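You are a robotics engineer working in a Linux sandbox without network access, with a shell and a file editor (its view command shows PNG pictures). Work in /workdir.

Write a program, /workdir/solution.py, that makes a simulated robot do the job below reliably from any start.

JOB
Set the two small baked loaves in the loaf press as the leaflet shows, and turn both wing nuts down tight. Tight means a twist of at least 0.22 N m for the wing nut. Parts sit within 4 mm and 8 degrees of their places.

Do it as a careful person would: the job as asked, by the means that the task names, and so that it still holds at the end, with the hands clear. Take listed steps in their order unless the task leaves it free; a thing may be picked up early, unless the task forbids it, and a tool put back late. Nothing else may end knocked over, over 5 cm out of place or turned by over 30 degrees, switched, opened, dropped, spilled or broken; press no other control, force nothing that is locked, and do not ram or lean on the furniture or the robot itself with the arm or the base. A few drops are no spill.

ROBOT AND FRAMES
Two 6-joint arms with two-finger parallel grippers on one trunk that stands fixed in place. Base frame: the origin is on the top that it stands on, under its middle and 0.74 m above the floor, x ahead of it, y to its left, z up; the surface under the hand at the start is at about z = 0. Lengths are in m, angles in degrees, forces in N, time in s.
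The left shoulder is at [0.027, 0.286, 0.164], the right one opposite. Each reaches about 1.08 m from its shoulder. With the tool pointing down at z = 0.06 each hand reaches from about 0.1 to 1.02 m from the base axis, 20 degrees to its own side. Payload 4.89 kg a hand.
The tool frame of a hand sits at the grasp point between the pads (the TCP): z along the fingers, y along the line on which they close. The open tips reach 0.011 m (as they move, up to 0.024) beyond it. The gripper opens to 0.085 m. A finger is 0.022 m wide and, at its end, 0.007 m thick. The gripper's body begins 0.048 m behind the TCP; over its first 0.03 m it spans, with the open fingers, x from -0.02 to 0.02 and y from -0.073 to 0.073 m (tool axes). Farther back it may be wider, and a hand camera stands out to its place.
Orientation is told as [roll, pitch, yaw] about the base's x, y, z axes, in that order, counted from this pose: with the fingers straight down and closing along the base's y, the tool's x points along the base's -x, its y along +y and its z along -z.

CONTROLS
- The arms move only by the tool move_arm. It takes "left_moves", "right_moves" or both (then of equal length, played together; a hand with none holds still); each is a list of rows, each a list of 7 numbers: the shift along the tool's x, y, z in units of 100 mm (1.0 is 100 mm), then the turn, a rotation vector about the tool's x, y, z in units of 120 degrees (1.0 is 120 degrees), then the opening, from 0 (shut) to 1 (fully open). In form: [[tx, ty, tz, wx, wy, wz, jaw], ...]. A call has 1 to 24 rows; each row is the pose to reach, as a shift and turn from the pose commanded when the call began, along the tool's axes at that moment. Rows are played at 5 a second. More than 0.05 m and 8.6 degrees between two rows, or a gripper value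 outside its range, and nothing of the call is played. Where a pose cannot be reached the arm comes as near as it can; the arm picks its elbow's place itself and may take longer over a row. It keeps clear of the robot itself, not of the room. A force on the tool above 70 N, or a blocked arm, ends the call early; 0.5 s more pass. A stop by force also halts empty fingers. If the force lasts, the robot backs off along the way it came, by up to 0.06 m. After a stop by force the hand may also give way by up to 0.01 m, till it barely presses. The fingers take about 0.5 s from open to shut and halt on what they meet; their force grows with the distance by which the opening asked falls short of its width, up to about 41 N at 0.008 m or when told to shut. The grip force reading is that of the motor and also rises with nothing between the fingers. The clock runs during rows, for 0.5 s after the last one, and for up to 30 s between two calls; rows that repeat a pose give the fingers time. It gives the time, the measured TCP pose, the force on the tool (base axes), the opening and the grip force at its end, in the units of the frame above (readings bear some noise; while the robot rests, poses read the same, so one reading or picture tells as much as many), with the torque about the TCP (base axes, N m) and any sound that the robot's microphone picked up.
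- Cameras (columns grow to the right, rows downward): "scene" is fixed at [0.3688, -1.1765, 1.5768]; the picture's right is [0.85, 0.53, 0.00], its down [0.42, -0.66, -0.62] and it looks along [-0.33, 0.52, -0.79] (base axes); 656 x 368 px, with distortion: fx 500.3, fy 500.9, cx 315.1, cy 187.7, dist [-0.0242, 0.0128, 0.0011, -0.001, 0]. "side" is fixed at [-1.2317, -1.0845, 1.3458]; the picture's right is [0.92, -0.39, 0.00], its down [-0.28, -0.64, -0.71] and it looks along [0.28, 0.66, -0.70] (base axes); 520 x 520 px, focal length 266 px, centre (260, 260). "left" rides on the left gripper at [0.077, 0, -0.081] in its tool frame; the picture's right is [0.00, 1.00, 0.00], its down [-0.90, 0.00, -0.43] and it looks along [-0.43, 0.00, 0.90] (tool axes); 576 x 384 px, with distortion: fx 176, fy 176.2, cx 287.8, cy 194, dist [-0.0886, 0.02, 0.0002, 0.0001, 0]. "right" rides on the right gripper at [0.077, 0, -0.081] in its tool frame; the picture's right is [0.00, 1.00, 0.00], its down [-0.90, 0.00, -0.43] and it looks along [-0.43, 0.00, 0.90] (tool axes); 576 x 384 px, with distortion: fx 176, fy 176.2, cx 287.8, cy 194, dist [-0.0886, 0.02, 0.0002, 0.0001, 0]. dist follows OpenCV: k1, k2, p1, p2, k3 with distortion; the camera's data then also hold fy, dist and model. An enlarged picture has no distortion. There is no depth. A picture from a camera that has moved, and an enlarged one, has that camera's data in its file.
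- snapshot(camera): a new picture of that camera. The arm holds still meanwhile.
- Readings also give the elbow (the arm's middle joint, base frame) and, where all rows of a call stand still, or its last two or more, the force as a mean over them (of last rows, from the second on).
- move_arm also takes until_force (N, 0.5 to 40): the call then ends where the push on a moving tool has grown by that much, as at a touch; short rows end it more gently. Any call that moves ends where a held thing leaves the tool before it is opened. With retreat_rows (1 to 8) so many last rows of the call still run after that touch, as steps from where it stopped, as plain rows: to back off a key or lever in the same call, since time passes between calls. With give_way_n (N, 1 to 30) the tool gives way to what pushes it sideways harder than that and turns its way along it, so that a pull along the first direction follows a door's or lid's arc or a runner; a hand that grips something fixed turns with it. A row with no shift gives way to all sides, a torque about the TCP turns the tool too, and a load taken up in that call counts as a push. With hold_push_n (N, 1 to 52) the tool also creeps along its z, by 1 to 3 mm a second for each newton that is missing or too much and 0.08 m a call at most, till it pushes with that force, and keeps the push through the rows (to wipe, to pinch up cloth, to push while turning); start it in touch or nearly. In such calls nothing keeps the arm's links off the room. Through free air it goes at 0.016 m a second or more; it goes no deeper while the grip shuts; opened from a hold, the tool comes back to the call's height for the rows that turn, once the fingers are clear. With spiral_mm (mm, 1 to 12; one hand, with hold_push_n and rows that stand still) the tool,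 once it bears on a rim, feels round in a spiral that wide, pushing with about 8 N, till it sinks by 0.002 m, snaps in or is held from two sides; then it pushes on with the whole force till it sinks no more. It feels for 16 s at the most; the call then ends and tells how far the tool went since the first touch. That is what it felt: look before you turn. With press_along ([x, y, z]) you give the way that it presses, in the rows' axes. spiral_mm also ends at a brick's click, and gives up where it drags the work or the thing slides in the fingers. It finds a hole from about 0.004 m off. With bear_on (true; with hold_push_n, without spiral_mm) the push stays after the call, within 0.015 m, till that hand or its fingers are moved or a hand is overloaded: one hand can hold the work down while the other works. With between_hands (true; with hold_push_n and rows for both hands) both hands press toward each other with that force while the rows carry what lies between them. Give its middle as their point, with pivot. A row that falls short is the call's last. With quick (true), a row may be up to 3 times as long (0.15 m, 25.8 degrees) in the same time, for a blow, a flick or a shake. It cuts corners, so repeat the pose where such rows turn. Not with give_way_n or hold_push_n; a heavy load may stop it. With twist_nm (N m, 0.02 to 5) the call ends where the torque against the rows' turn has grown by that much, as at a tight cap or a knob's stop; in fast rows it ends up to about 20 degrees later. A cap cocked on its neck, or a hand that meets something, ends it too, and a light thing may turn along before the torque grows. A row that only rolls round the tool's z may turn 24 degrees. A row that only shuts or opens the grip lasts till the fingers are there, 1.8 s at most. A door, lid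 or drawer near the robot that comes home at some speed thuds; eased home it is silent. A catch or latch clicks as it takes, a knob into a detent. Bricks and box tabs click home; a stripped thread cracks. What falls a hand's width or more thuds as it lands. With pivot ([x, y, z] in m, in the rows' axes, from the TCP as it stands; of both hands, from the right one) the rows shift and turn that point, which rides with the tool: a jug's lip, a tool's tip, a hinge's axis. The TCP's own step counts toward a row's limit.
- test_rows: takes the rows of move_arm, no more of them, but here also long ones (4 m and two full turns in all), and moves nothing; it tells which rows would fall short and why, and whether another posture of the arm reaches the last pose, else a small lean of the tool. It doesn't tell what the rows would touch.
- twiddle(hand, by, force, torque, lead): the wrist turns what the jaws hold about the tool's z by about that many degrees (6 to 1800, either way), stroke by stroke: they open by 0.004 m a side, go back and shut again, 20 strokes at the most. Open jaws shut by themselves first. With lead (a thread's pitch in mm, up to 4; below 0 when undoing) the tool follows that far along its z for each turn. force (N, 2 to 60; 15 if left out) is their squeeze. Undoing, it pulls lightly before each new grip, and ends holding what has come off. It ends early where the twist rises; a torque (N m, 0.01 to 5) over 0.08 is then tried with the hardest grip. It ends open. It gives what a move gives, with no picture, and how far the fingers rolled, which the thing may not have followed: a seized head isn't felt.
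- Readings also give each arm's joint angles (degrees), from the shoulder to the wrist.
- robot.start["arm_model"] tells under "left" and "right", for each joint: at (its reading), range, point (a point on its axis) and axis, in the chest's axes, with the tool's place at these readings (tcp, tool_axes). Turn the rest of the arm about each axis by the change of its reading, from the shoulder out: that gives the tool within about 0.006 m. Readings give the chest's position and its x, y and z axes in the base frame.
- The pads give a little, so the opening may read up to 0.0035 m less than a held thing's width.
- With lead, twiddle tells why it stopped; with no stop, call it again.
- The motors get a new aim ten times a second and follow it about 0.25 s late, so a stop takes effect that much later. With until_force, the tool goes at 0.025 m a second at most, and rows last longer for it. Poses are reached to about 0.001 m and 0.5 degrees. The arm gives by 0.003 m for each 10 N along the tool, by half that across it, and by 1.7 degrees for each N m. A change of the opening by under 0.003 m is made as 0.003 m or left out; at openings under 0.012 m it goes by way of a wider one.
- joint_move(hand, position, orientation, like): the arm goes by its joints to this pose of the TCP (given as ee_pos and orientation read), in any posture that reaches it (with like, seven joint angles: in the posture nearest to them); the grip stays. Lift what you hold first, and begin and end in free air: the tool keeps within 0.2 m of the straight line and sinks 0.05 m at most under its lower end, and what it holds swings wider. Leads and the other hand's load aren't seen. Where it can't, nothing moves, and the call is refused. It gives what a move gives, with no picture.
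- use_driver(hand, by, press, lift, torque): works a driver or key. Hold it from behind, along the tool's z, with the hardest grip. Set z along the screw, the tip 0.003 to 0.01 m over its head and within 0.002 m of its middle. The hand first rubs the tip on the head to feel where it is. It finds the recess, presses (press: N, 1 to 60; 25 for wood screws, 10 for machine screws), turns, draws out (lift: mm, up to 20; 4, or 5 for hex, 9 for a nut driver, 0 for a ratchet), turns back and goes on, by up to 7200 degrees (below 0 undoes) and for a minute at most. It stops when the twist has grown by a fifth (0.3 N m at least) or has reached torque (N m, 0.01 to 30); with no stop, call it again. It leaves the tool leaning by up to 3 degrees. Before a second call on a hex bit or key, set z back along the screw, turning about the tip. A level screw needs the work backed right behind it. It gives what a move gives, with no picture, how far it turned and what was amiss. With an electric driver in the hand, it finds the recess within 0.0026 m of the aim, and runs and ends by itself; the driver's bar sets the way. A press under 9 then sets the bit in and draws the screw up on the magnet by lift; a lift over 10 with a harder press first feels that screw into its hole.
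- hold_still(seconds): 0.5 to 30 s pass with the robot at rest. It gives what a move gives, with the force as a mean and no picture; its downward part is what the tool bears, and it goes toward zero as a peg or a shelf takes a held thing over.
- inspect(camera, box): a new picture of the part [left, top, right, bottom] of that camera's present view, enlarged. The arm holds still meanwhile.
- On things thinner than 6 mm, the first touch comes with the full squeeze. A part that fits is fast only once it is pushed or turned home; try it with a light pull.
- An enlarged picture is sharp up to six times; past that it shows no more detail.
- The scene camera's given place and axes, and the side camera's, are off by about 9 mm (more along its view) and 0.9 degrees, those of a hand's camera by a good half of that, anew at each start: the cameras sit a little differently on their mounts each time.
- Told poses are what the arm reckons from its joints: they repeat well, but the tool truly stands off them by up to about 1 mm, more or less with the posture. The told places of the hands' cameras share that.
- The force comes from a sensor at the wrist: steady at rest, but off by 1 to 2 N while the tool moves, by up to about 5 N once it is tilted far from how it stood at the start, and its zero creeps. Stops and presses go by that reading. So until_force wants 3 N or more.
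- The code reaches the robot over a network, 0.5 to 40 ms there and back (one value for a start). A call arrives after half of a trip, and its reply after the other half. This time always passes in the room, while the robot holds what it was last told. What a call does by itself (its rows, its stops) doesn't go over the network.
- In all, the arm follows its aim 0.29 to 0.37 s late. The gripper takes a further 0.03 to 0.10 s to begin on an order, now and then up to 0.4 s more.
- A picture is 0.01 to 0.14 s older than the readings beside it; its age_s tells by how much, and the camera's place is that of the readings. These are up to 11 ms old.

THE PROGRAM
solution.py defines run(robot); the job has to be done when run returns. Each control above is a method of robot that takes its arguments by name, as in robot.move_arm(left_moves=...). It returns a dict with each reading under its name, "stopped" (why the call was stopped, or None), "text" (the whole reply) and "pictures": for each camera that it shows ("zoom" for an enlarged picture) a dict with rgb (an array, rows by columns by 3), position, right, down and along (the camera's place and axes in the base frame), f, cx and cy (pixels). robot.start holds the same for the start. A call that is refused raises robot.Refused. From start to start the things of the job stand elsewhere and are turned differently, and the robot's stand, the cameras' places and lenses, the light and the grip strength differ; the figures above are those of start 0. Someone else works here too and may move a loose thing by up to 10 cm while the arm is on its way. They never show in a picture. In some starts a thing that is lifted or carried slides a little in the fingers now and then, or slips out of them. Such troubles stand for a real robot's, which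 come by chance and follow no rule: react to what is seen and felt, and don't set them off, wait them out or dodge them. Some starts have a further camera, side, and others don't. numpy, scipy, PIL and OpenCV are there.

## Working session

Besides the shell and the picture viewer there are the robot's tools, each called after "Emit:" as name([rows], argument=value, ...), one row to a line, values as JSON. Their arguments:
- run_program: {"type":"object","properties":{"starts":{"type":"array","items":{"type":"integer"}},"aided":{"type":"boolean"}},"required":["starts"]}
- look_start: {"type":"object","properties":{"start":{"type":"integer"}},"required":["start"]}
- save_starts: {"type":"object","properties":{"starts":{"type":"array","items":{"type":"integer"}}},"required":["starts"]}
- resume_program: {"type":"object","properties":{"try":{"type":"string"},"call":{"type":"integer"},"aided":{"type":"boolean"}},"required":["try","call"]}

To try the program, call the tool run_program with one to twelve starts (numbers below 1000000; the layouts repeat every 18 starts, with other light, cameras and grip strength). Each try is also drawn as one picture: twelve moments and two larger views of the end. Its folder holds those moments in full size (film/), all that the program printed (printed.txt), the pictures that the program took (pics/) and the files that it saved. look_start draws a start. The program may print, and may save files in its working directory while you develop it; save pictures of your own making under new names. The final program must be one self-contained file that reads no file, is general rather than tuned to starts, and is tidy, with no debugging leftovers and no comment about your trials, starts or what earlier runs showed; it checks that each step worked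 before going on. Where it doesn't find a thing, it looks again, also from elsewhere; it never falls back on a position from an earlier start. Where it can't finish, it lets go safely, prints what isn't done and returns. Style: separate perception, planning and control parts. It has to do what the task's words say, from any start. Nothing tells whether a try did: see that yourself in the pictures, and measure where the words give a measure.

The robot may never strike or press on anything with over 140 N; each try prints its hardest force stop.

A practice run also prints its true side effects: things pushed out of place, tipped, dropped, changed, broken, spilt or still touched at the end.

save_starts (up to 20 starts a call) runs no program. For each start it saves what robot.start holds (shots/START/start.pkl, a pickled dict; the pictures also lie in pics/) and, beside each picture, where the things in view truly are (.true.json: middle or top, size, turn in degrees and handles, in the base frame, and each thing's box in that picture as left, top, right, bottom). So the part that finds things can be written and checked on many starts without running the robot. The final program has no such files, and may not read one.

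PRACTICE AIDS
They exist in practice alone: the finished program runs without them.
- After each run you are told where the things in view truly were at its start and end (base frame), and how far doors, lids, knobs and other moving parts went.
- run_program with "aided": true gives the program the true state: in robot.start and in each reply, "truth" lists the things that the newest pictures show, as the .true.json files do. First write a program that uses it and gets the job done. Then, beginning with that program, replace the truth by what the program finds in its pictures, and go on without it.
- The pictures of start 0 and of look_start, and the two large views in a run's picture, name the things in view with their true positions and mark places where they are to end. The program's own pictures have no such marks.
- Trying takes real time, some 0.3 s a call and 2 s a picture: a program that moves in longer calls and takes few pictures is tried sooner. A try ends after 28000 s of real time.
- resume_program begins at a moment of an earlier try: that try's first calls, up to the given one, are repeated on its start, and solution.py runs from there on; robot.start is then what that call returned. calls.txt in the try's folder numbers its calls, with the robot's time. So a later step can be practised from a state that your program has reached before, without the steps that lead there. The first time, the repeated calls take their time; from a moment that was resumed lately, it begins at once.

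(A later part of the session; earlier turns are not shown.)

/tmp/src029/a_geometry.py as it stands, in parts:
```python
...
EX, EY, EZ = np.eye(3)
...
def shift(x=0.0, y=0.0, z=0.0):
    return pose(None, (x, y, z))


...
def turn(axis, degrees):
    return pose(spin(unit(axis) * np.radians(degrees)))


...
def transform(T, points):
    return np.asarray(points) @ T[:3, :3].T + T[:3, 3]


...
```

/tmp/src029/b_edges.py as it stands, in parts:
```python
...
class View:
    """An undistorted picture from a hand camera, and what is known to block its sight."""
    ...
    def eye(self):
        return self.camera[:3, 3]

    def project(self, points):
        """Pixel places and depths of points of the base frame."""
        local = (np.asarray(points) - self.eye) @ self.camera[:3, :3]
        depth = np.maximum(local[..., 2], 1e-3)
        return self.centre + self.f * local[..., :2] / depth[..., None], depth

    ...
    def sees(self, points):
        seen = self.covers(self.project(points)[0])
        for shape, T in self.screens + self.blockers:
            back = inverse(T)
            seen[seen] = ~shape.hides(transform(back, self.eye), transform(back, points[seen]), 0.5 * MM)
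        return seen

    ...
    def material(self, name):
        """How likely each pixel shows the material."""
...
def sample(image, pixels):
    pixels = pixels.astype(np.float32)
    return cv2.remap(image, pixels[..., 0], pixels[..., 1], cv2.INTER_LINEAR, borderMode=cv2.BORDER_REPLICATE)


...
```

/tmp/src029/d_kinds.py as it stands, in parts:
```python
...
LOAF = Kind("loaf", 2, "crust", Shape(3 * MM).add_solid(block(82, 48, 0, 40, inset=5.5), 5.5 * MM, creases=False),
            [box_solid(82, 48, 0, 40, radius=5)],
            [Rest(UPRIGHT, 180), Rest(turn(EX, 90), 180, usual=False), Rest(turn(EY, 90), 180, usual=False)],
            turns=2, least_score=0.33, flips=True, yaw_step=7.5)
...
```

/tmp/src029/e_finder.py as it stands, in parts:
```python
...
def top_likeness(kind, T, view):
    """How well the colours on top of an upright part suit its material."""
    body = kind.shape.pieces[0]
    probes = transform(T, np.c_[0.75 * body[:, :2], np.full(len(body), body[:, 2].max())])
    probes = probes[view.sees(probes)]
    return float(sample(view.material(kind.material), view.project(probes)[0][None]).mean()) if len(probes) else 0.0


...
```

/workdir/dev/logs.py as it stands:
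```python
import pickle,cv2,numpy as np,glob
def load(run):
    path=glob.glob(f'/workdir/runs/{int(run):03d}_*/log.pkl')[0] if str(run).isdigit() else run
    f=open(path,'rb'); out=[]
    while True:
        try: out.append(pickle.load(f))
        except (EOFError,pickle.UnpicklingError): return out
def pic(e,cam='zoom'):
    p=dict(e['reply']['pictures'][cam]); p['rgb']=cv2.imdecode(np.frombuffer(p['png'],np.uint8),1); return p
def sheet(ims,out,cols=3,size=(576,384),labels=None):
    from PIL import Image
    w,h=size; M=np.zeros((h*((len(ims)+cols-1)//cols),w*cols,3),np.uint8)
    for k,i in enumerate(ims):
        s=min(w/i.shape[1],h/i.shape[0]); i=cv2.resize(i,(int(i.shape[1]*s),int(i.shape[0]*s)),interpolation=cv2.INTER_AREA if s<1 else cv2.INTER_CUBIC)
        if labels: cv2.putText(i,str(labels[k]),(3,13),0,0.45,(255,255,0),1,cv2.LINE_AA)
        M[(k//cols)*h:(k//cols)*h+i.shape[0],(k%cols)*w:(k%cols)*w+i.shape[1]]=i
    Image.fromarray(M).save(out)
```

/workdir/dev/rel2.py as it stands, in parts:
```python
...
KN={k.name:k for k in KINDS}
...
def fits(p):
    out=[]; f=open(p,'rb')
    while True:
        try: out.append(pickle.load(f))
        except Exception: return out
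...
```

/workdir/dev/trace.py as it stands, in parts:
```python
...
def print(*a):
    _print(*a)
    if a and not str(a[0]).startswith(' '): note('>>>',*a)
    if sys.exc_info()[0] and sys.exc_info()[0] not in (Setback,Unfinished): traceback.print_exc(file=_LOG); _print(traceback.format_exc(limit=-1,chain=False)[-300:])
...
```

View /tmp/s.png

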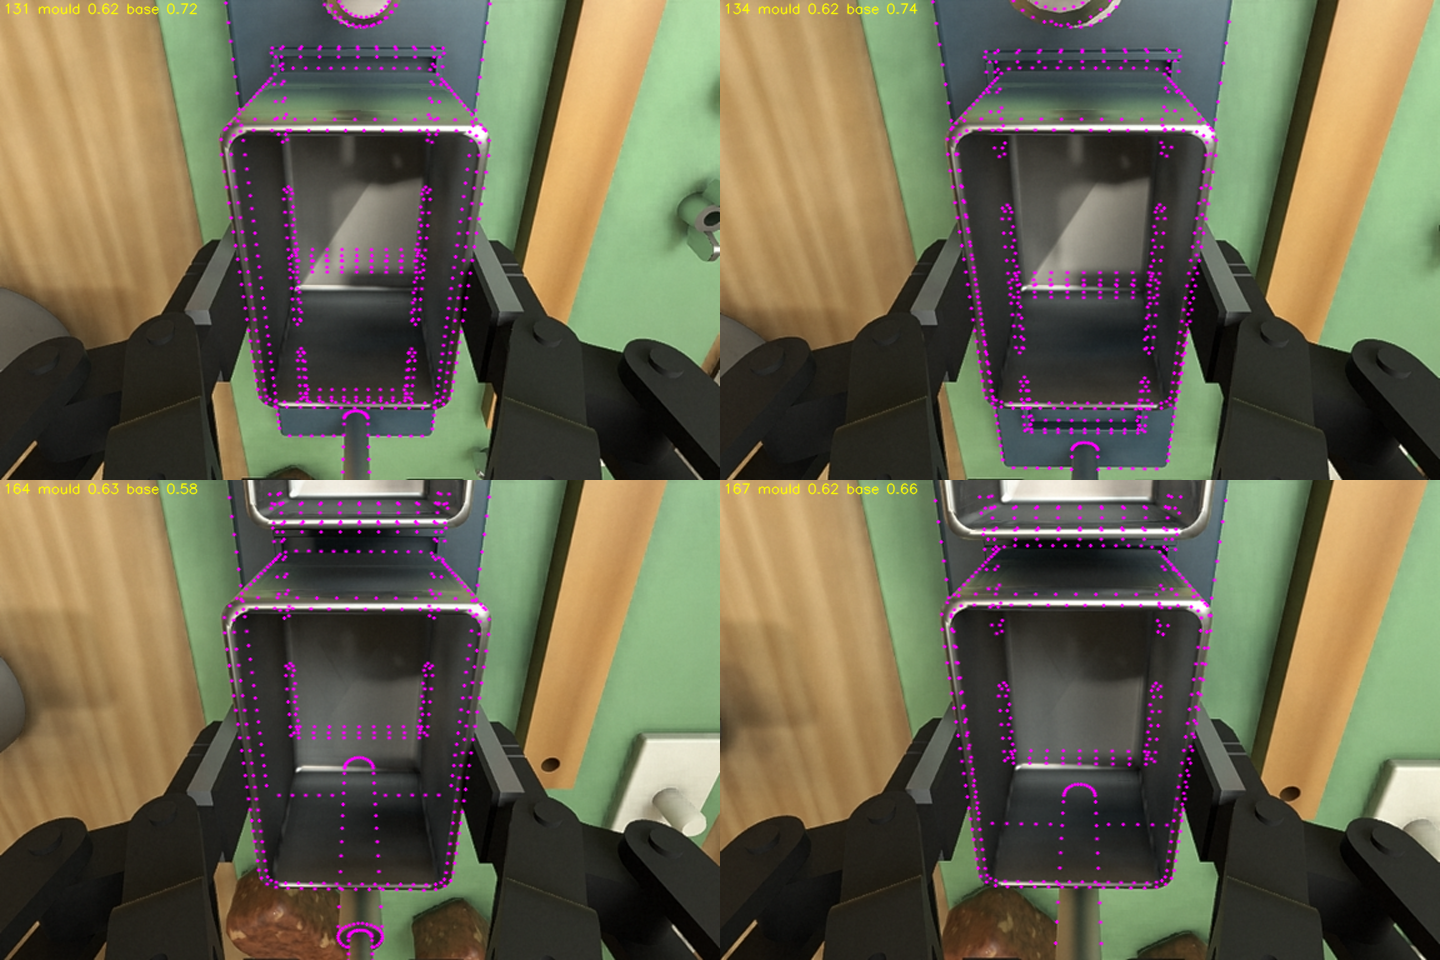

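```bash
cd /workdir && python3 dev/rel2.py plate 017 029 | cut -c1-150;  python3 dev/rel2.py spacer 017 029 | cut -c1-150 | sed 's/  0.0\]/]/g'
```

```text
54 r  1  -91 pick [ 0.6 -1.3 -0.3 -0.5] held [ 0.3 -0.5 -1.8  0.3] host [ 0.7 -1.1 -1.0 -0.4] 1 
54 r  1  -90 pick [ 0.6 -0.7  0.4 -0.8] held [ 0.3 -1.0 -0.6  0.1] host [ 1.0 -1.4 -0.3  0.0] 1 
55 r  0  -88 pick [-0.1  0.2 -0.3 -4.9] held [-0.9  0.0 -1.3 -0.3] host [-0.3  0.1 -0.9 -0.4] 1 
55 r  0  -83 pick [-0.1  0.3 -0.2 -0.6] held [-0.1  0.7 -0.4  0.2] host [ 0.8  0.9 -0.3  0.3] 1 
56 r  1  -90 pick [-0.4 -0.5 -0.6  0.4] held [-0.0 -0.3 -0.5  0.6] host [ 0.4 -0.0 -0.9 -0.0] 1 
56 r  1  -90 pick [ 0.5 -0.3  0.3 -0.4] held [-0.2 -0.4 -0.4 -0.7] host [ 0.4 -0.4 -0.4  0.0] 1 
57 r  1  -90 pick [-0.7  0.5  0.9 -0.2] held [ 0.2  0.9  0.6 -0.5] host [ 0.7  1.1 -0.5 -0.3] 1 
57 r  0  -91 pick [-0.5 -0.2  0.4 -0.1] held [ 0.2  0.3 -0.2 -0.3] host [-0.0  0.2 -0.2 -0.4] 1 
60 r  1  -91 pick [-1.0 -0.0  0.2  0.6] held [-1.1  0.6 -0.2  0.2] host [ 0.1  0.6 -1.1 -0.4] 1 
60 r  0  -91 pick [-0.8 -0.0  0.4 -0.6] held [-0.8  0.2  0.0 -0.1] host [ 0.5  0.4 -0.5 -0.3] 5 [-1.0 -0.3]
63 r  0  -90 pick [-1.0  0.1  0.6  0.3] held [-0.0  0.0 -0.8 -0.1] host [ 0.1 -0.2 -0.6  0.3] 1 
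63 r  0  -90 pick [-0.5 -0.3 -0.3  0.4] held [-0.1  0.4 -0.3  0.4] host [ 0.4  0.6 -0.7  0.5] 1 
64 r  1  -90 pick [-1.1  0.3  0.7  0.0] held [-0.1  0.4 -0.8 -0.0] host [ 0.5 -0.1  0.7 -0.1] 1 
64 r  1  -90 pick [ 0.1  0.0 -0.1  0.6] held [ 0.2  0.0 -0.6  0.4] host [ 1.1 -0.3 -0.8 -0.9] 11 [-2.3 -0.3]
65 l  1   90 pick [-0.6 -0.3 -0.0 -0.1] held [ 0.1 -0.2 -0.5 -0.1] host [ 1.2 -0.1 -0.7  0.1] 2 [-1.6  0.3]
65 r  1  -91 pick [-0.4 -0.4 -0.9 -0.6] held [-0.7 -0.0 -0.2 -0.4] host [ 0.8  0.2 -0.5 -0.5] 1 
67 r  0  -91 pick [-0.1  0.2  0.5 -0.2] held [-0.0  0.1 -0.8  0.3] host [-0.5  0.2 -0.5 -0.2] 1 
67 r  1  -90 pick [-1.0  0.9 -0.0 -0.1] held [-1.0  0.4 -0.1  0.0] host [-2.7  0.5 -0.1  0.2] 13 [-0.7 -1.1]
67 r  6  -90 pick [-0.5 -0.3  0.1  0.0] held [-1.3  0.0  0.7  0.6] host [ 0.1  0.6 -0.1 -0.3] 8 [-1.4 -0.6]
76 r  1 -100 pick [ 0.3 -0.9 -0.4 -0.4] held [ 0.5 -0.5 -0.6 -0.2] host [ 0.6  0.1 -0.8 -0.6] 1 
76 r  1 -101 pick [ 0.0 -0.0  0.3  0.1] held [ 0.2  0.4  0.0  0.5] host [ 0.9  0.2 -1.4  0.4] 13 [ 1.5  0.6]
76 r  6 -100 pick [ 4.9  0.2 -5.6  0.2] held [ 0.0  0.1 -0.2  0.1] host [ 0.6  0.1 -1.4  0.5] 1 
77 r  0  -91 pick [-0.7  0.3 -0.3 -0.7] held [-0.1  0.5 -0.3 -0.5] host [ 0.8  0.7 -0.3 -0.1] 1 
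77 r  1  -95 pick [-0.6  0.1 -1.2 -4.6] held [-0.4  0.2 -1.2  0.2] host [ 0.8  0.6 -0.9  0.0] 11 [-2.6 -0.0]
79 r  0  -90 pick [-0.1  0.4 -0.5  0.5] held [-0.2  0.1 -1.5 -0.3] host [ 0.4  0.3 -1.1 -0.1] 1 
79 r  0  -90 pick [-1.0  0.0  0.6  0.6] held [ 0.2  0.2  0.0  0.8] host [ 0.4 -0.1 -0.9 -0.1] 1 
87 r  0  -90 pick [-0.0  0.3  0.9  0.1] held [-0.2  0.2 -0.3  0.1] host [ 0.3  1.0  0.3 -0.4] 1 
87 r  0  -91 pick [-0.4  0.8  0.2 -0.0] held [ 0.1  0.7  0.1  0.1] host [ 0.1 -0.6  0.1 -1.7] 1 
88 r  1  -97 pick [-1.3  0.2 -0.8  0.7] held [-0.6 -0.6 -0.9  0.5] host [-0.5 -0.1 -1.1 -0.4] 1 
88 r  1  -99 pick [-0.1  0.2 -0.9 -0.7] held [-0.7  0.1 -0.8  0.5] host [ 0.2 -0.3 -2.0 -0.0] 1 
89 r  1  -97 pick [ 0.1 -0.3 -0.2 -0.4] held [-0.5  0.4 -0.0  0.3] host [-0.1 -0.1 -0.2  0.2] 1 
89 r  1  -96 pick [-0.7 -0.6  0.4  0.3] held [-0.4 -0.4 -0.5 -0.1] host [ 0.4  0.5 -0.5  0.4] 1 
median [-0.4  0.0 -0.0 -0.1 -0.1  0.1 -0.4  0.1  0.4  0.2 -0.6 -0.1]
sd     [ 0.8  0.4  0.7  0.8  0.4  0.4  0.5  0.4  0.7  0.5  0.5  0.4]
54 l  0  135 pick [-0.4 -0.3 -0.7] held [-0.2 -0.8 -0.6] host [-0.4 -0.1  0.8  0.2] 1 
54 l 15 -150 pick [-1.2  0.3 -0.4] held [-0.3  0.3  0.3] host [-0.2  0.6  1.0  0.4] 1 
55 l  1  142 pick [-1.2 -0.3 -0.2] held [-1.1 -1.1 -0.6] host [-0.5 -1.1  0.7  0.1] 1 
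55 l 30  171 pick [-0.4  0.1  0.2] held [-0.4 -0.6 -0.0] host [-0.5 -1.2  1.2 -0.2] 1 
56 l  1  150 pick [-0.9  0.2 -0.5] held [ 0.3 -0.1 -0.4] host [ 0.1  0.0  0.7  0.3] 1 
56 l 30  165 pick [ 0.2 -0.6  0.6] held [ 0.8 -0.8 -0.4] host [-0.1 -0.4  0.5 -0.1] 1 
57 r  1 -135 pick [-0.3 -0.3  0.5] held [-0.4  0.5  0.5] host [-0.1 -0.3  1.2 -0.5] 1 
57 l 45  165 pick [-0.4 -0.6 -0.4] held [-1.0 -0.7 -0.1] host [-0.6 -0.7  1.2 -0.1] 1 
60 l 14 -166 pick [-0.9 -0.4 -0.3] held [ 0.0 -0.3 -0.9] host [ 0.3  0.5  0.1  0.7] 1 
60 l 44  135 pick [ 0.3 -0.1  0.6] held [-0.2 -1.2  0.2] host [-0.6 -1.0  1.4  0.7] 1 
63 l 11  150 pick [-3.7  0.2 -6.8] held [-0.8  0.1 -0.1] host [ 0.2  0.1  0.6  0.2] 1 
63 l 47  136 pick [-0.4  0.2 -0.4] held [-0.4 -0.2  0.7] host [-0.9 -0.3  2.2] 1 
64 l 15   60 pick [-0.0 -0.3  0.9] held [-0.7 -0.8 -0.3] host [-0.2 -0.1  0.7 -0.3] 1 
64 l 15   90 pick [ 1.6 -0.5 -1.0] held [-0.5 -0.9 -1.1] host [-1.1 -1.0  1.5 -0.2] 1 
65 l 15 -180 pick [-0.5  0.1  0.3] held [ 0.5 -0.1  0.1] host [ 0.4 -0.3  1.0  0.4] 1 
65 l 30  180 pick [ 0.4  0.3 -0.0] held [ 0.1  0.3 -0.8] host [-0.8 -0.3  0.7 -0.3] 1 
67 l  1  134 pick [ 0.5  0.2  0.8] held [-0.3 -1.3  0.6] host [ 0.5 -0.5  1.1 -0.1] 1 
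67 l 44  120 pick [ 0.9  0.4 -0.3] held [ 0.6 -1.3 -0.3] host [-0.5 -0.7  2.1 -0.1] 1 
76 l 15 -160 pick [-0.6  0.4 -0.7] held [-0.4 -0.4 -0.5] host [ 0.3  0.2  0.3  0.8] 1 
76 l 45  154 pick [-0.5  0.3 -0.6] held [ 0.5 -0.3 -0.6] host [-0.4  0.2 -0.5  0.1] 1 
77 l 44 -179 pick [-2.3 -0.3  0.0] held [-0.2 -0.1 -0.5] host [-0.9 -0.1 -0.0  0.1] 1 
77 l 15 -150 pick [-0.9  0.1 -0.1] held [-0.1 -0.9 -0.5] host [-0.7  0.4  1.2  0.4] 1 
79 l 45  150 pick [-0.4 -0.1 -0.7] held [ 0.5  0.3 -0.6] host [-0.8  0.2  0.5 -0.4] 1 
79 l 59  164 pick [-0.2 -0.2 -0.5] held [-0.0 -0.3 -0.6] host [-1.2  0.1 -0.7  0.1] 1 
87 l  0  134 pick [-1.6  0.1  0.5] held [-1.3 -0.7  0.0] host [-1.8 -0.3  1.5 -0.5] 1 
87 l 45  119 pick [-0.4  0.5  0.4] held [-1.6 -0.5  0.6] host [-2.8  0.3  4.8 -0.5] 13 [-1.1  2.0]
87 l 45  119 pick [-0.9 -0.1  0.9] held [-1.2  0.1  0.4] host [-1.8 -0.2  3.2 -0.1] 2 [ 13.8   0.4]
88 l 15 -157 pick [-0.9  0.2  0.1] held [-1.1 -1.3 -0.2] host [-0.6 -0.9  0.7 -0.0] 1 
88 l 30  128 pick [-1.2 -0.1 -0.6] held [-0.8 -1.4 -0.7] host [-1.5 -0.8  1.3  0.3] 1 
89 l  0  128 pick [-0.2  0.2  0.4] held [-0.6 -0.1  0.0] host [-0.9 -0.7  0.9 -0.1] 1 
89 l  0  128 pick [-0.5  0.1  0.4] held [-1.2 -0.4 -0.1] host [-1.7 -0.9  1.0  0.3] 1 
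median [-0.4  0.1 -0.1  0.0 -0.4 -0.4 -0.3  0.0 -0.6 -0.3  1.0]
sd     [ 0.9  0.3  0.7  0.0  0.6  0.5  0.5  0.0  0.7  0.5  0.8  0.3]
```

```bash
cd /workdir && sed -n 60,103p src/c_shapes.py; python3 dev/pics.py 029_start77 325 351 && cp /tmp/s.png /tmp/a.png && python3 dev/pics.py 029_start87 430 370 && python3 -c "
from PIL import Image
a,b=Image.open('/tmp/a.png'),Image.open('/tmp/s.png'); m=Image.new('RGB',(a.width,a.height*2)); m.paste(a,(0,0)); m.paste(b,(0,a.height)); m.save('/tmp/s.png')"
```

```text
def mould_shape():
    outer = np.vstack([rounded_oblong(91.5, 57.5, 6, z) for z in (0, 54)])
    return Shape(4 * MM).add_solid(outer).add_loop(rounded_oblong(86.7, 53.3, 3.5, 54), EZ)


def mould_walls():
    """The mould as a hollow thing, with the edges inside it."""
    shape = Shape(4 * MM).add_solid(block(88, 54, 0, 2.5), edges=False)
    for side in (-1, 1):
        shape.add_solid(block(88, 2, 0, 54, y=side * 27.7), edges=False).add_solid(block(2, 54, 0, 54, x=side * 44.6), edges=False)
    floor = block(84, 50.4, 4, 4)[[0, 2, 6, 4]]
    for corner in floor:
        shape.add_edge(corner, corner + 48 * MM * EZ, -np.sign(corner[0]) * EX, -np.sign(corner[1]) * EY)
    return shape.add_loop(floor, EZ)


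def plate_shape():
    shape = Shape(3 * MM).add_solid(block(83, 49, 0, 8, inset=1.7), 1.7 * MM, creases=False)
    return shape.add_solid(np.vstack([drum(16, 8, 25.4), ring(12, 29)]))


WING = [(7, 2.6), (18.7, 6.2), (21, 16.8), (20.6, 18.8), (19, 20.2), (14, 21.1), (12, 20.2), (7, 11.8)]


def nut_shape():
    shape = tube_shape(17, 8.7, 12, 1.5 * MM)
    for side in (-1, 1):
        shape.add_solid(MM * np.array([(side * x, y, z) for x, z in WING for y in (-1.85, 1.85)]))
    return shape


@functools.lru_cache(128)
def hand_shape(gap):
    """The fingers and the palm at an opening, as far as they can block the hand camera's sight."""
    y, z = gap / 2 / MM, finger_reach(gap) / MM
    shape = Shape(1).add_solid(block(40, 60, -110, -48), edges=False)
    for side in (-1, 1):
        pieces = [block(23, 8, z - 38, z + 0.5, y=y + 3.8), block(16, 14, z - 42, z - 6, y=y + 7),
                  np.vstack([block(40, 16, z - 50, z - 37, y=y + 9), block(30, 14, z - 58, z - 44, y=y + 27),
                             block(40, 66, -92, -80, y=36)])]
        for corners in pieces:
            shape.add_solid(corners * [1, side, 1], edges=False)
    return shape
```

View /tmp/s.png

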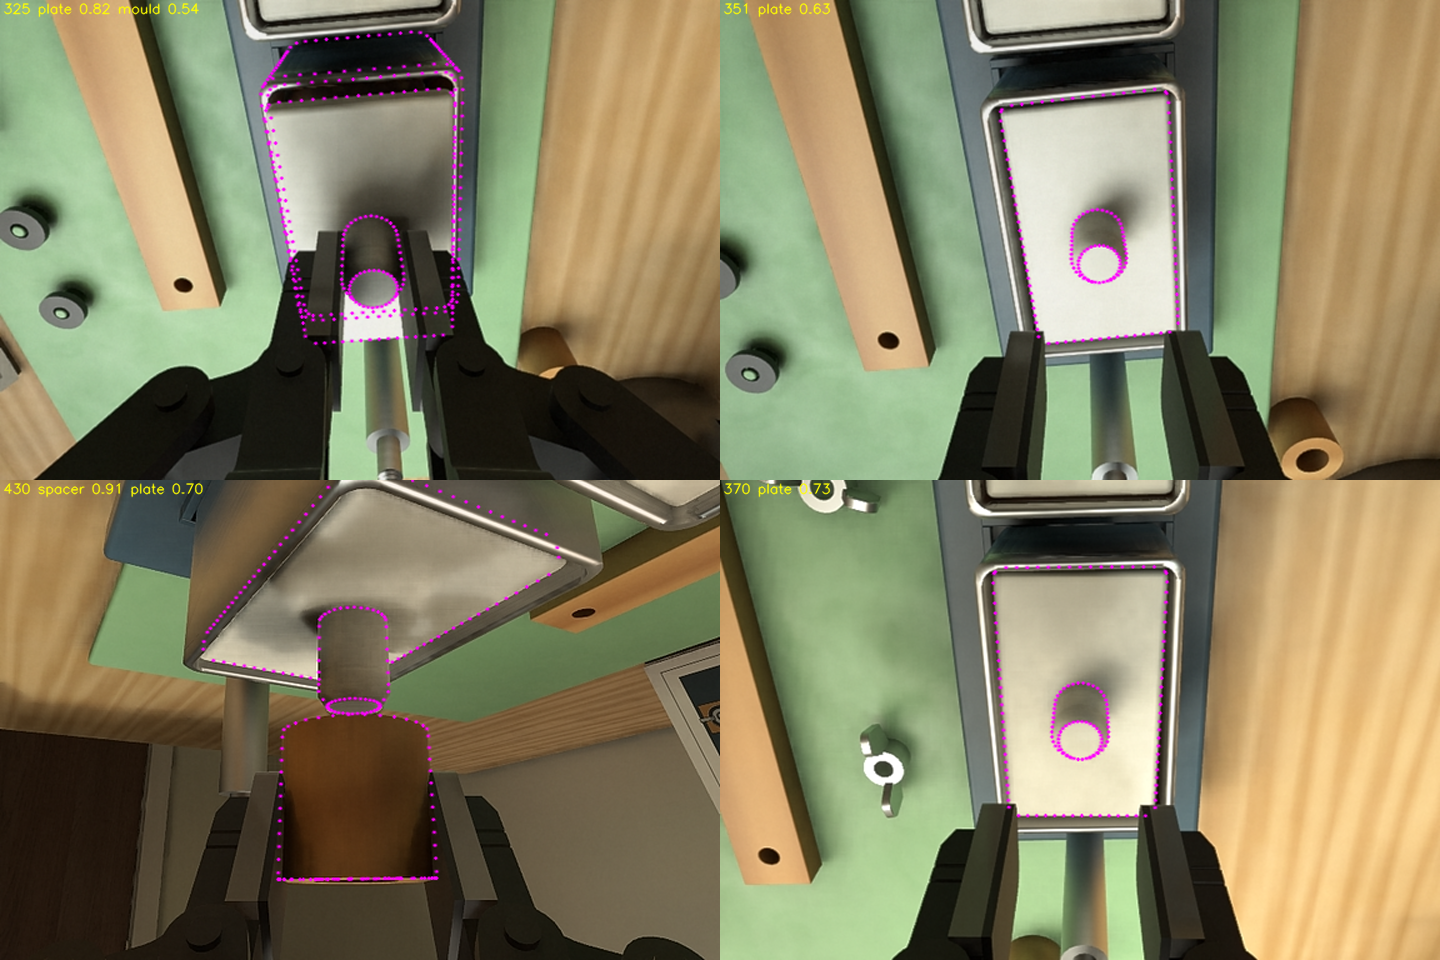

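```bash
cd /workdir && grep -n -A22 "^def top_likeness" src/e_finder.py; for r in runs/029*/notes.txt runs/027*/notes.txt; do awk '/PICK/{k=$4} /likeness/{if(k=="loaf") printf "%s ",$4} /PICK/{if(k=="loaf") printf "| "} END{print ""}' $r; done | cut -c1-220; python3 dev/pics.py 029_start89 183 180 237 244 -n
```

```text
154:def top_likeness(kind, T, view):
155-    """How well the colours on top of an upright part suit its material."""
156-    body = kind.shape.pieces[0]
157-    probes = transform(T, np.c_[0.75 * body[:, :2], np.full(len(body), body[:, 2].max())])
158-    probes = probes[view.sees(probes)]
159-    return float(sample(view.material(kind.material), view.project(probes)[0][None]).mean()) if len(probes) else 0.0
160-
161-
162-def resting_belief(T, level, rolls=False, spread=8 * MM):
163-    """What is known beforehand of a part that rests at about a pose."""
164-    hold = belief([spread, spread, 0.15 * MM], [0.15, 0.15, 20]) if level else belief([spread, spread, 4 * MM], [7, 7, 20])
165-    if rolls and level:
166-        axis = T[:3, 2]
167-        hold[3:, 3:] = belief(1, [0.7, 15, 20], pose(np.c_[unit(np.cross(axis, EZ)), axis, EZ]))[3:, 3:]
168-    return hold
169-
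170-
171-def hollowness(walls, T, views):
172-    """Above zero where the edges inside a hollow part are seen, and below zero where they ought to be but are not."""
173-    matches = [EdgeMatch(view, walls, T, 3 * MM) for view in views]
174-    return sum((match.pull(T, 1.2 * MM)[4] - 0.25).sum() for match in matches if match.count) / (len(views) * len(walls.samples))
175-
176-
| 0.93 0.91 0.95 0.93 0.92 0.82 0.99 | 0.59 0.81 0.74 0.74 0.74 0.69 0.99 
| 0.60 0.53 0.71 0.71 0.71 0.69 0.65 | 0.62 0.90 0.93 0.94 0.92 0.89 0.54 
| 0.72 0.73 0.72 0.74 0.74 0.74 0.79 | 0.64 0.60 0.72 0.73 0.73 0.71 0.76 
| 1.00 1.00 0.99 0.99 0.99 0.99 0.97 | 0.73 0.74 0.40 0.53 0.42 0.57 0.94 
| 0.92 0.92 0.70 0.69 0.68 0.68 1.00 | 0.82 0.64 0.62 0.60 0.61 0.60 0.99 
| 0.33 | 0.69 0.64 0.76 0.80 0.71 0.75 0.97 | 0.51 0.67 0.72 0.73 0.68 0.73 0.84 
| 0.99 0.99 0.99 0.99 1.00 1.00 0.98 | 0.70 0.68 0.61 0.74 0.60 0.63 1.00 
| 0.74 0.98 0.94 0.90 0.92 0.90 0.87 | 0.99 1.00 0.67 0.93 0.92 0.91 | 1.00 1.00 0.99 0.99 0.94 0.95 0.99 
| 0.99 0.97 0.97 1.00 1.00 1.00 1.00 | 0.92 0.93 0.85 0.97 0.90 0.94 0.96 0.97 0.99 0.95 
| 0.75 0.80 0.76 0.74 0.77 0.77 0.73 | 0.65 0.72 0.85 0.98 0.98 0.93 0.74 
| 0.49 0.49 0.95 0.92 0.76 0.75 0.77 | 0.76 1.00 0.96 1.00 1.00 1.00 0.87 
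| 0.85 0.94 0.62 0.99 0.82 0.82 0.74 0.74 0.74 0.74 0.74 0.74 0.74 0.74 0.93 | 0.73 0.86 0.76 0.76 0.76 0.76 0.92 

| 0.74 0.75 0.73 0.89 0.95 0.95 0.96 | 0.80 0.79 1.00 0.61 0.89 0.92 0.96 
| 0.92 0.80 0.83 0.97 0.99 0.95 0.94 | 0.75 0.79 0.98 1.00 1.00 1.00 1.00 1.00 1.00 1.00 1.00 1.00 0.95 

| 0.91 0.88 0.86 0.75 0.87 0.64 0.98 | 0.80 0.89 0.91 0.79 0.62 0.88 0.97 
| 0.28 0.51 0.72 0.83 0.60 0.69 0.95 | 0.39 0.45 0.74 0.98 0.76 0.80 1.00 
```

View /tmp/s.png

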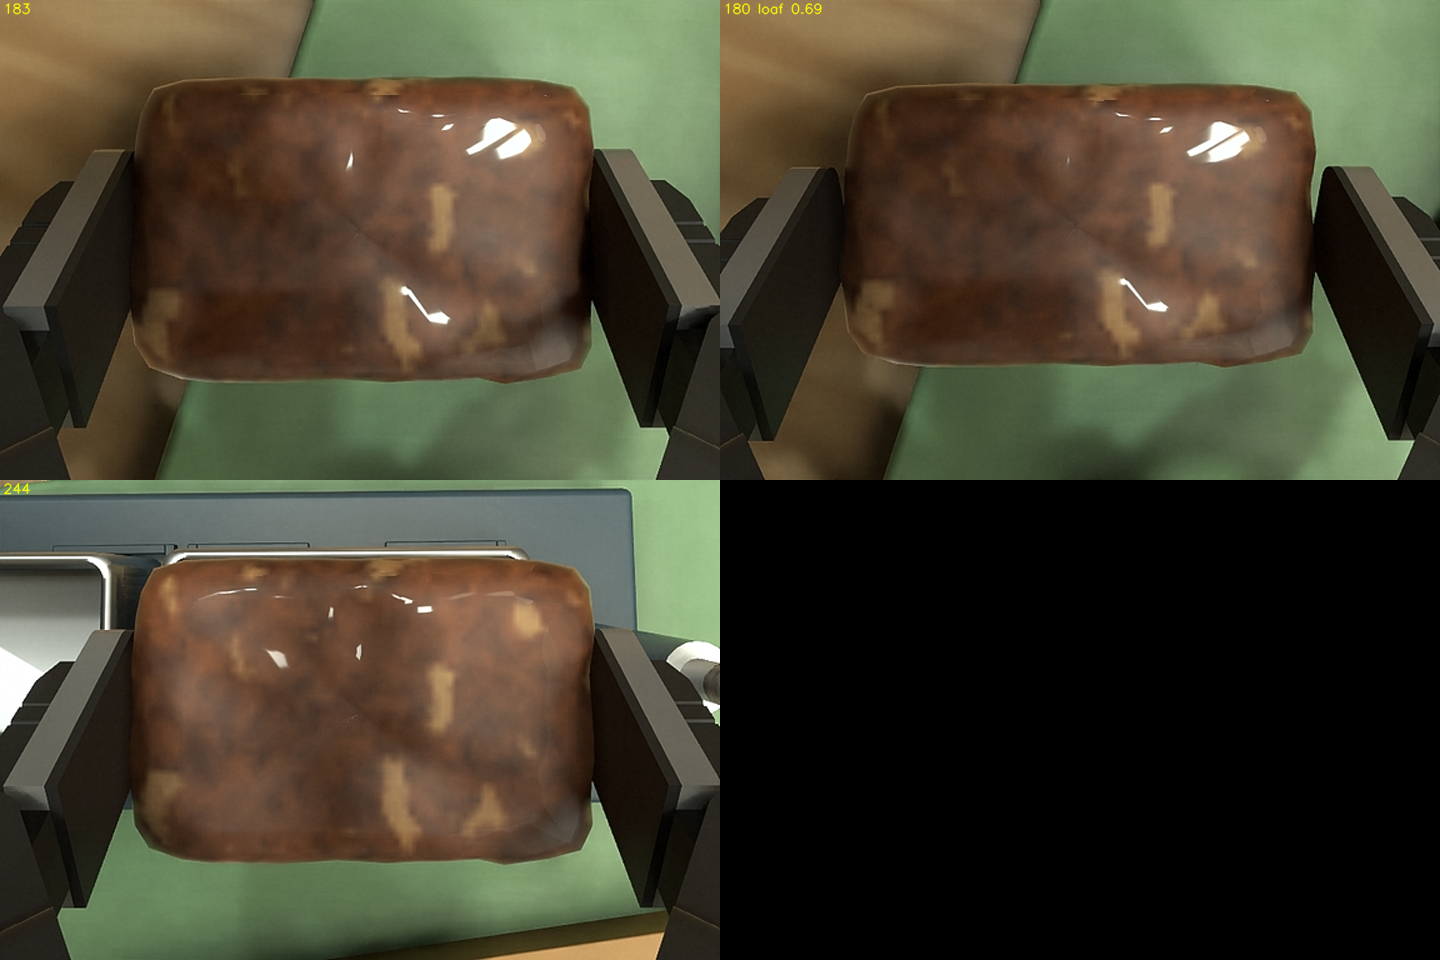

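```bash
cd /workdir && cat > /tmp/lk.py <<'E'
import sys; sys.argv=['x']
exec(open('/workdir/dev/rel2.py').read().split("if __name__")[0])
from logs import pic
def like(kind,T,view,fs):
    body=kind.shape.pieces[0]; o=body[ConvexHull(body[:,:2]).vertices,:2]; r=np.linspace(o,np.roll(o,1,0),8,endpoint=False).reshape(-1,2)
    P=np.vstack([f*r for f in fs]); P=transform(T,np.c_[P,np.full(len(P),body[:,2].max())]); P=P[view.sees(P)]
    return sample(view.material('crust'),view.project(P)[0][None]).mean() if len(P) else 0
pos=[];neg=[]
for run in sorted(glob.glob('/workdir/runs/029*')+glob.glob('/workdir/runs/027*')):
    if not os.path.exists(run+'/fits.pkl'): continue
    F=fits(run+'/fits.pkl'); L=load(run+'/log.pkl')
    for f in F:
        if f['kind']=='loaf' and f['who'] in('refit','finds_seated') and f['nviews']==1 and f['score']>.33 or f['who']=='measure_host' and f['kind']=='mould' and any(k=='loaf' and T[2,3]>.075 for k,T,_ in f['things']):
            T=f['pose'] if f['kind']=='loaf' else [T for k,T,_ in f['things'] if k=='loaf' and T[2,3]>.075][0]
            if T[2,2]<0: T=T@shift(z=.04)@turn(EX,180)
            v=View(pic(L[f['n']])['rgb'],f['f'],f['centre'],np.eye(4),f['cam']); v.green=f['green']
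            pos.append([top_likeness(LOAF,T,v),like(LOAF,T,v,[.75]),like(LOAF,T,v,[.25,.5,.75])])
        elif f['who']=='refit' and f['kind'] in('plate','spacer','wing nut','bar','washer','mould') and f['nviews']==1:
            v=View(pic(L[f['n']])['rgb'],f['f'],f['centre'],np.eye(4),f['cam']); v.green=f['green']
            for d in((.03,0),(-.03,0),(0,.03),(0,-.03)):
                T=shift(*(transform(f['pose'],KN[f['kind']].middle)+[*d,-.04])); neg.append([top_likeness(LOAF,T,v),like(LOAF,T,v,[.75]),like(LOAF,T,v,[.25,.5,.75])])
np.set_printoptions(precision=2)
print(len(pos),np.percentile(pos,[0,2,10,50],axis=0)); print(len(neg),np.percentile(neg,[50,90,98,100],axis=0))
E
python3 /tmp/lk.py
```

```text
161 [[ 0.39  0.62  0.72]
 [ 0.53  0.74  0.80]
 [ 0.71  0.83  0.87]
 [ 0.95  0.91  0.94]]
884 [[ 0.00  0.00  0.00]
 [ 0.02  0.02  0.02]
 [ 0.08  0.07  0.06]
 [ 0.49  0.30  0.26]]
```

```bash
cd /workdir && cat > /tmp/tq.py <<'E'
import sys; A=sys.argv[1:]; sys.argv=['x']
exec(open('/workdir/dev/rel2.py').read().split("if __name__")[0])
np.set_printoptions(precision=0)
for run in sorted(sum((glob.glob(f'/workdir/runs/{g}*') for g in A[1:]),[])):
    if not os.path.exists(run+'/fits.pkl'): continue
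    F=fits(run+'/fits.pkl'); L=load(run+'/log.pkl')
    for i,f in enumerate(F):
        if f['who']=='measure_host' and F[i-6]['who']=='_measure_hold' and F[i-6]['kind']==A[0]:
            h=F[i-6]; feels=[]
            for e in L[f['n']+1:f['n']+30]:
                if e['name']=='inspect': break
                if e['kw'].get('until_force'): feels.append(e)
            if len(feels)<2: continue
            hand='left' if 'left_moves' in feels[0]['kw'] else 'right'; R=h['tool'][:3,:3]; p=[np.array(e['reply'][hand+'_ee_pos']) for e in feels]
            rest=[e for e in L[:f['n']] if e['name']=='hold_still'][-1]['reply']; out=[]
            for e in feels[:4]:
                dt=np.array(e['reply'][hand+'_ft_torque'])-rest[hand+'_ft_torque']; dF=np.array(e['reply'][hand+'_contact_force'])-rest[hand+'_contact_force']
                r=R.T@np.array([-dt[1],dt[0],0]); out.append(f"{r[:2]*1e3}F{dF[2]:.1f}")
            print(run[-2:],len(feels),np.round((R.T@(p[-1]-p[0]))[:2]*1e3,1).tolist(),*out)
print(feels[0]['reply']['text'][:700])
E
python3 /tmp/tq.py plate 017 029;  python3 /tmp/tq.py mould 027 029 | head -24
```

```text
60 5 [-1.0, -0.3] [-10. -30.]F0.6 [-70. -19.]F0.7 [ -0. -50.]F0.5 [-111.  -59.]F1.2
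64 11 [-2.3, -0.3] [-40.  10.]F1.1 [ 41.  90.]F1.2 [-70.  10.]F0.6 [-110.   21.]F0.5
65 2 [-1.6, 0.3] [40. -0.]F0.9 [-100.   10.]F1.5
67 13 [-0.7, -1.1] [-60.  40.]F1.4 [-70.  20.]F0.1 [-60.  30.]F0.0 [ 50.  40.]F0.0
67 8 [-1.4, -0.6] [-89.  30.]F0.8 [-60.  10.]F0.4 [-90. -50.]F0.7 [-60. -50.]F0.6
76 13 [1.5, 0.6] [193. -58.]F1.1 [132. -56.]F0.2 [ 57. -72.]F0.3 [130. -66.]F-0.2
77 11 [-2.6, -0.0] [-19.  12.]F0.8 [ 62.  25.]F0.4 [ -2. -20.]F0.4 [-26.  52.]F0.9
t: 387.4
left_ee_pos: [0.3003, 0.2604, 0.5601]
left_orientation: [0.1, -0.3, -90.2]
left_contact_force: [0.2, -0.5, -0.1]
left_ft_torque: [0.05, 0.05, 0.01]
left_finger_gap: 0.0672
left_grip_force: 0.0
left_joint angles: [5.7, -21.3, 0.0, 73.2, 52.0, 89.7, -84.5]
left_elbow: [-0.0939, 0.428, 0.5601]
right_ee_pos: [0.2753, -0.0092, 0.1138]
right_orientation: [0.2, -0.8, 83.3]
right_contact_force: [0.0, 0.1, 0.1]
right_ft_torque: [-0.03, 0.04, 0.0]
right_finger_gap: 0.016
right_grip_force: 37.0
right_joint angles: [45.2, 3.5, 0.0, 123.0, 127.0, 89.3, -38.1]
right_elbow: [0.0741, -0.3961, 0.588]
right joints allow a turn about the tool's z of: [210.0, -130.0]
chest position: [0.0001, 0.0, 0.164
56 2 [1.3, -0.3] [  0. -40.]F1.2 [ 100.   20.]F1.7
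57 5 [1.5, -0.5] [ 90. -40.]F-0.6 [-70. -90.]F0.8 [40. -0.]F1.7 [-50.  90.]F-0.8
58 11 [-2.4, 0.2] [ 50. -60.]F-0.1 [-36. -85.]F0.9 [-64. -70.]F0.3 [-92.  -3.]F-0.2
62 2 [1.3, 0.1] [-11. 140.]F0.0 [-90. -40.]F1.7
62 5 [-1.5, -0.1] [-90. -31.]F0.7 [ 61. -80.]F1.9 [-10.  10.]F0.3 [ -9. -70.]F1.5
63 2 [1.4, -1.0] [ 30.  60.]F1.1 [ 90.   0.]F0.7
66 13 [1.5, 2.6] [-85. -29.]F1.6 [-118.   26.]F1.4 [-45. -34.]F1.6 [-78.  20.]F1.4
66 6 [-0.7, 1.5] [ -1. -81.]F1.2 [ 67.  51.]F1.5 [-27. -47.]F1.9 [-11.  -9.]F1.7
68 2 [1.5, 0.5] [-82. -11.]F1.4 [ 18.  68.]F1.4
70 4 [1.0, 0.8] [ 58. -18.]F1.7 [ -1. -10.]F0.2 [-48.  88.]F0.3 [-20.  73.]F1.2
70 2 [-1.2, 0.5] [ 108.   56.]F1.3 [ 100.   67.]F0.8
71 2 [1.4, -0.2] [-51.  -4.]F1.6 [  2.  20.]F1.6
76 2 [1.3, 0.5] [-101.  -53.]F0.1 [ 48. -70.]F0.5
76 4 [-1.2, -1.6] [ 66.  79.]F1.6 [  74.  118.]F1.2 [-12.  94.]F0.0 [ 37.  84.]F1.9
77 12 [-1.0, -0.1] [ 70.   0.]F0.8 [ 50. -50.]F0.1 [ 60. -90.]F0.7 [-20. -20.]F0.5
87 5 [1.2, -0.0] [-80. -30.]F1.7 [-120.  -20.]F2.0 [ 70.  30.]F1.4 [ 50.  20.]F1.9
88 5 [1.4, 0.8] [-37.  25.]F-0.2 [-78.  20.]F0.8 [-35. -36.]F-0.9 [-14. -28.]F1.1
88 2 [-1.5, -0.1] [-65. -32.]F0.5 [113. -65.]F0.9
89 2 [1.9, 0.4] [-37.  25.]F1.2 [ 75.  41.]F-0.4
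89 11 [-1.5, 0.7] [ 13.  29.]F2.0 [20. -2.]F2.2 [ 53.  24.]F1.6 [ 11.   9.]F1.5
t: 166.9
left_ee_pos: [0.263, -0.11, 0.0875]
left_orientation: [0.1, -0.6, -96.6]
left_contact_force: [0.3, 0.1, 0.9]
```

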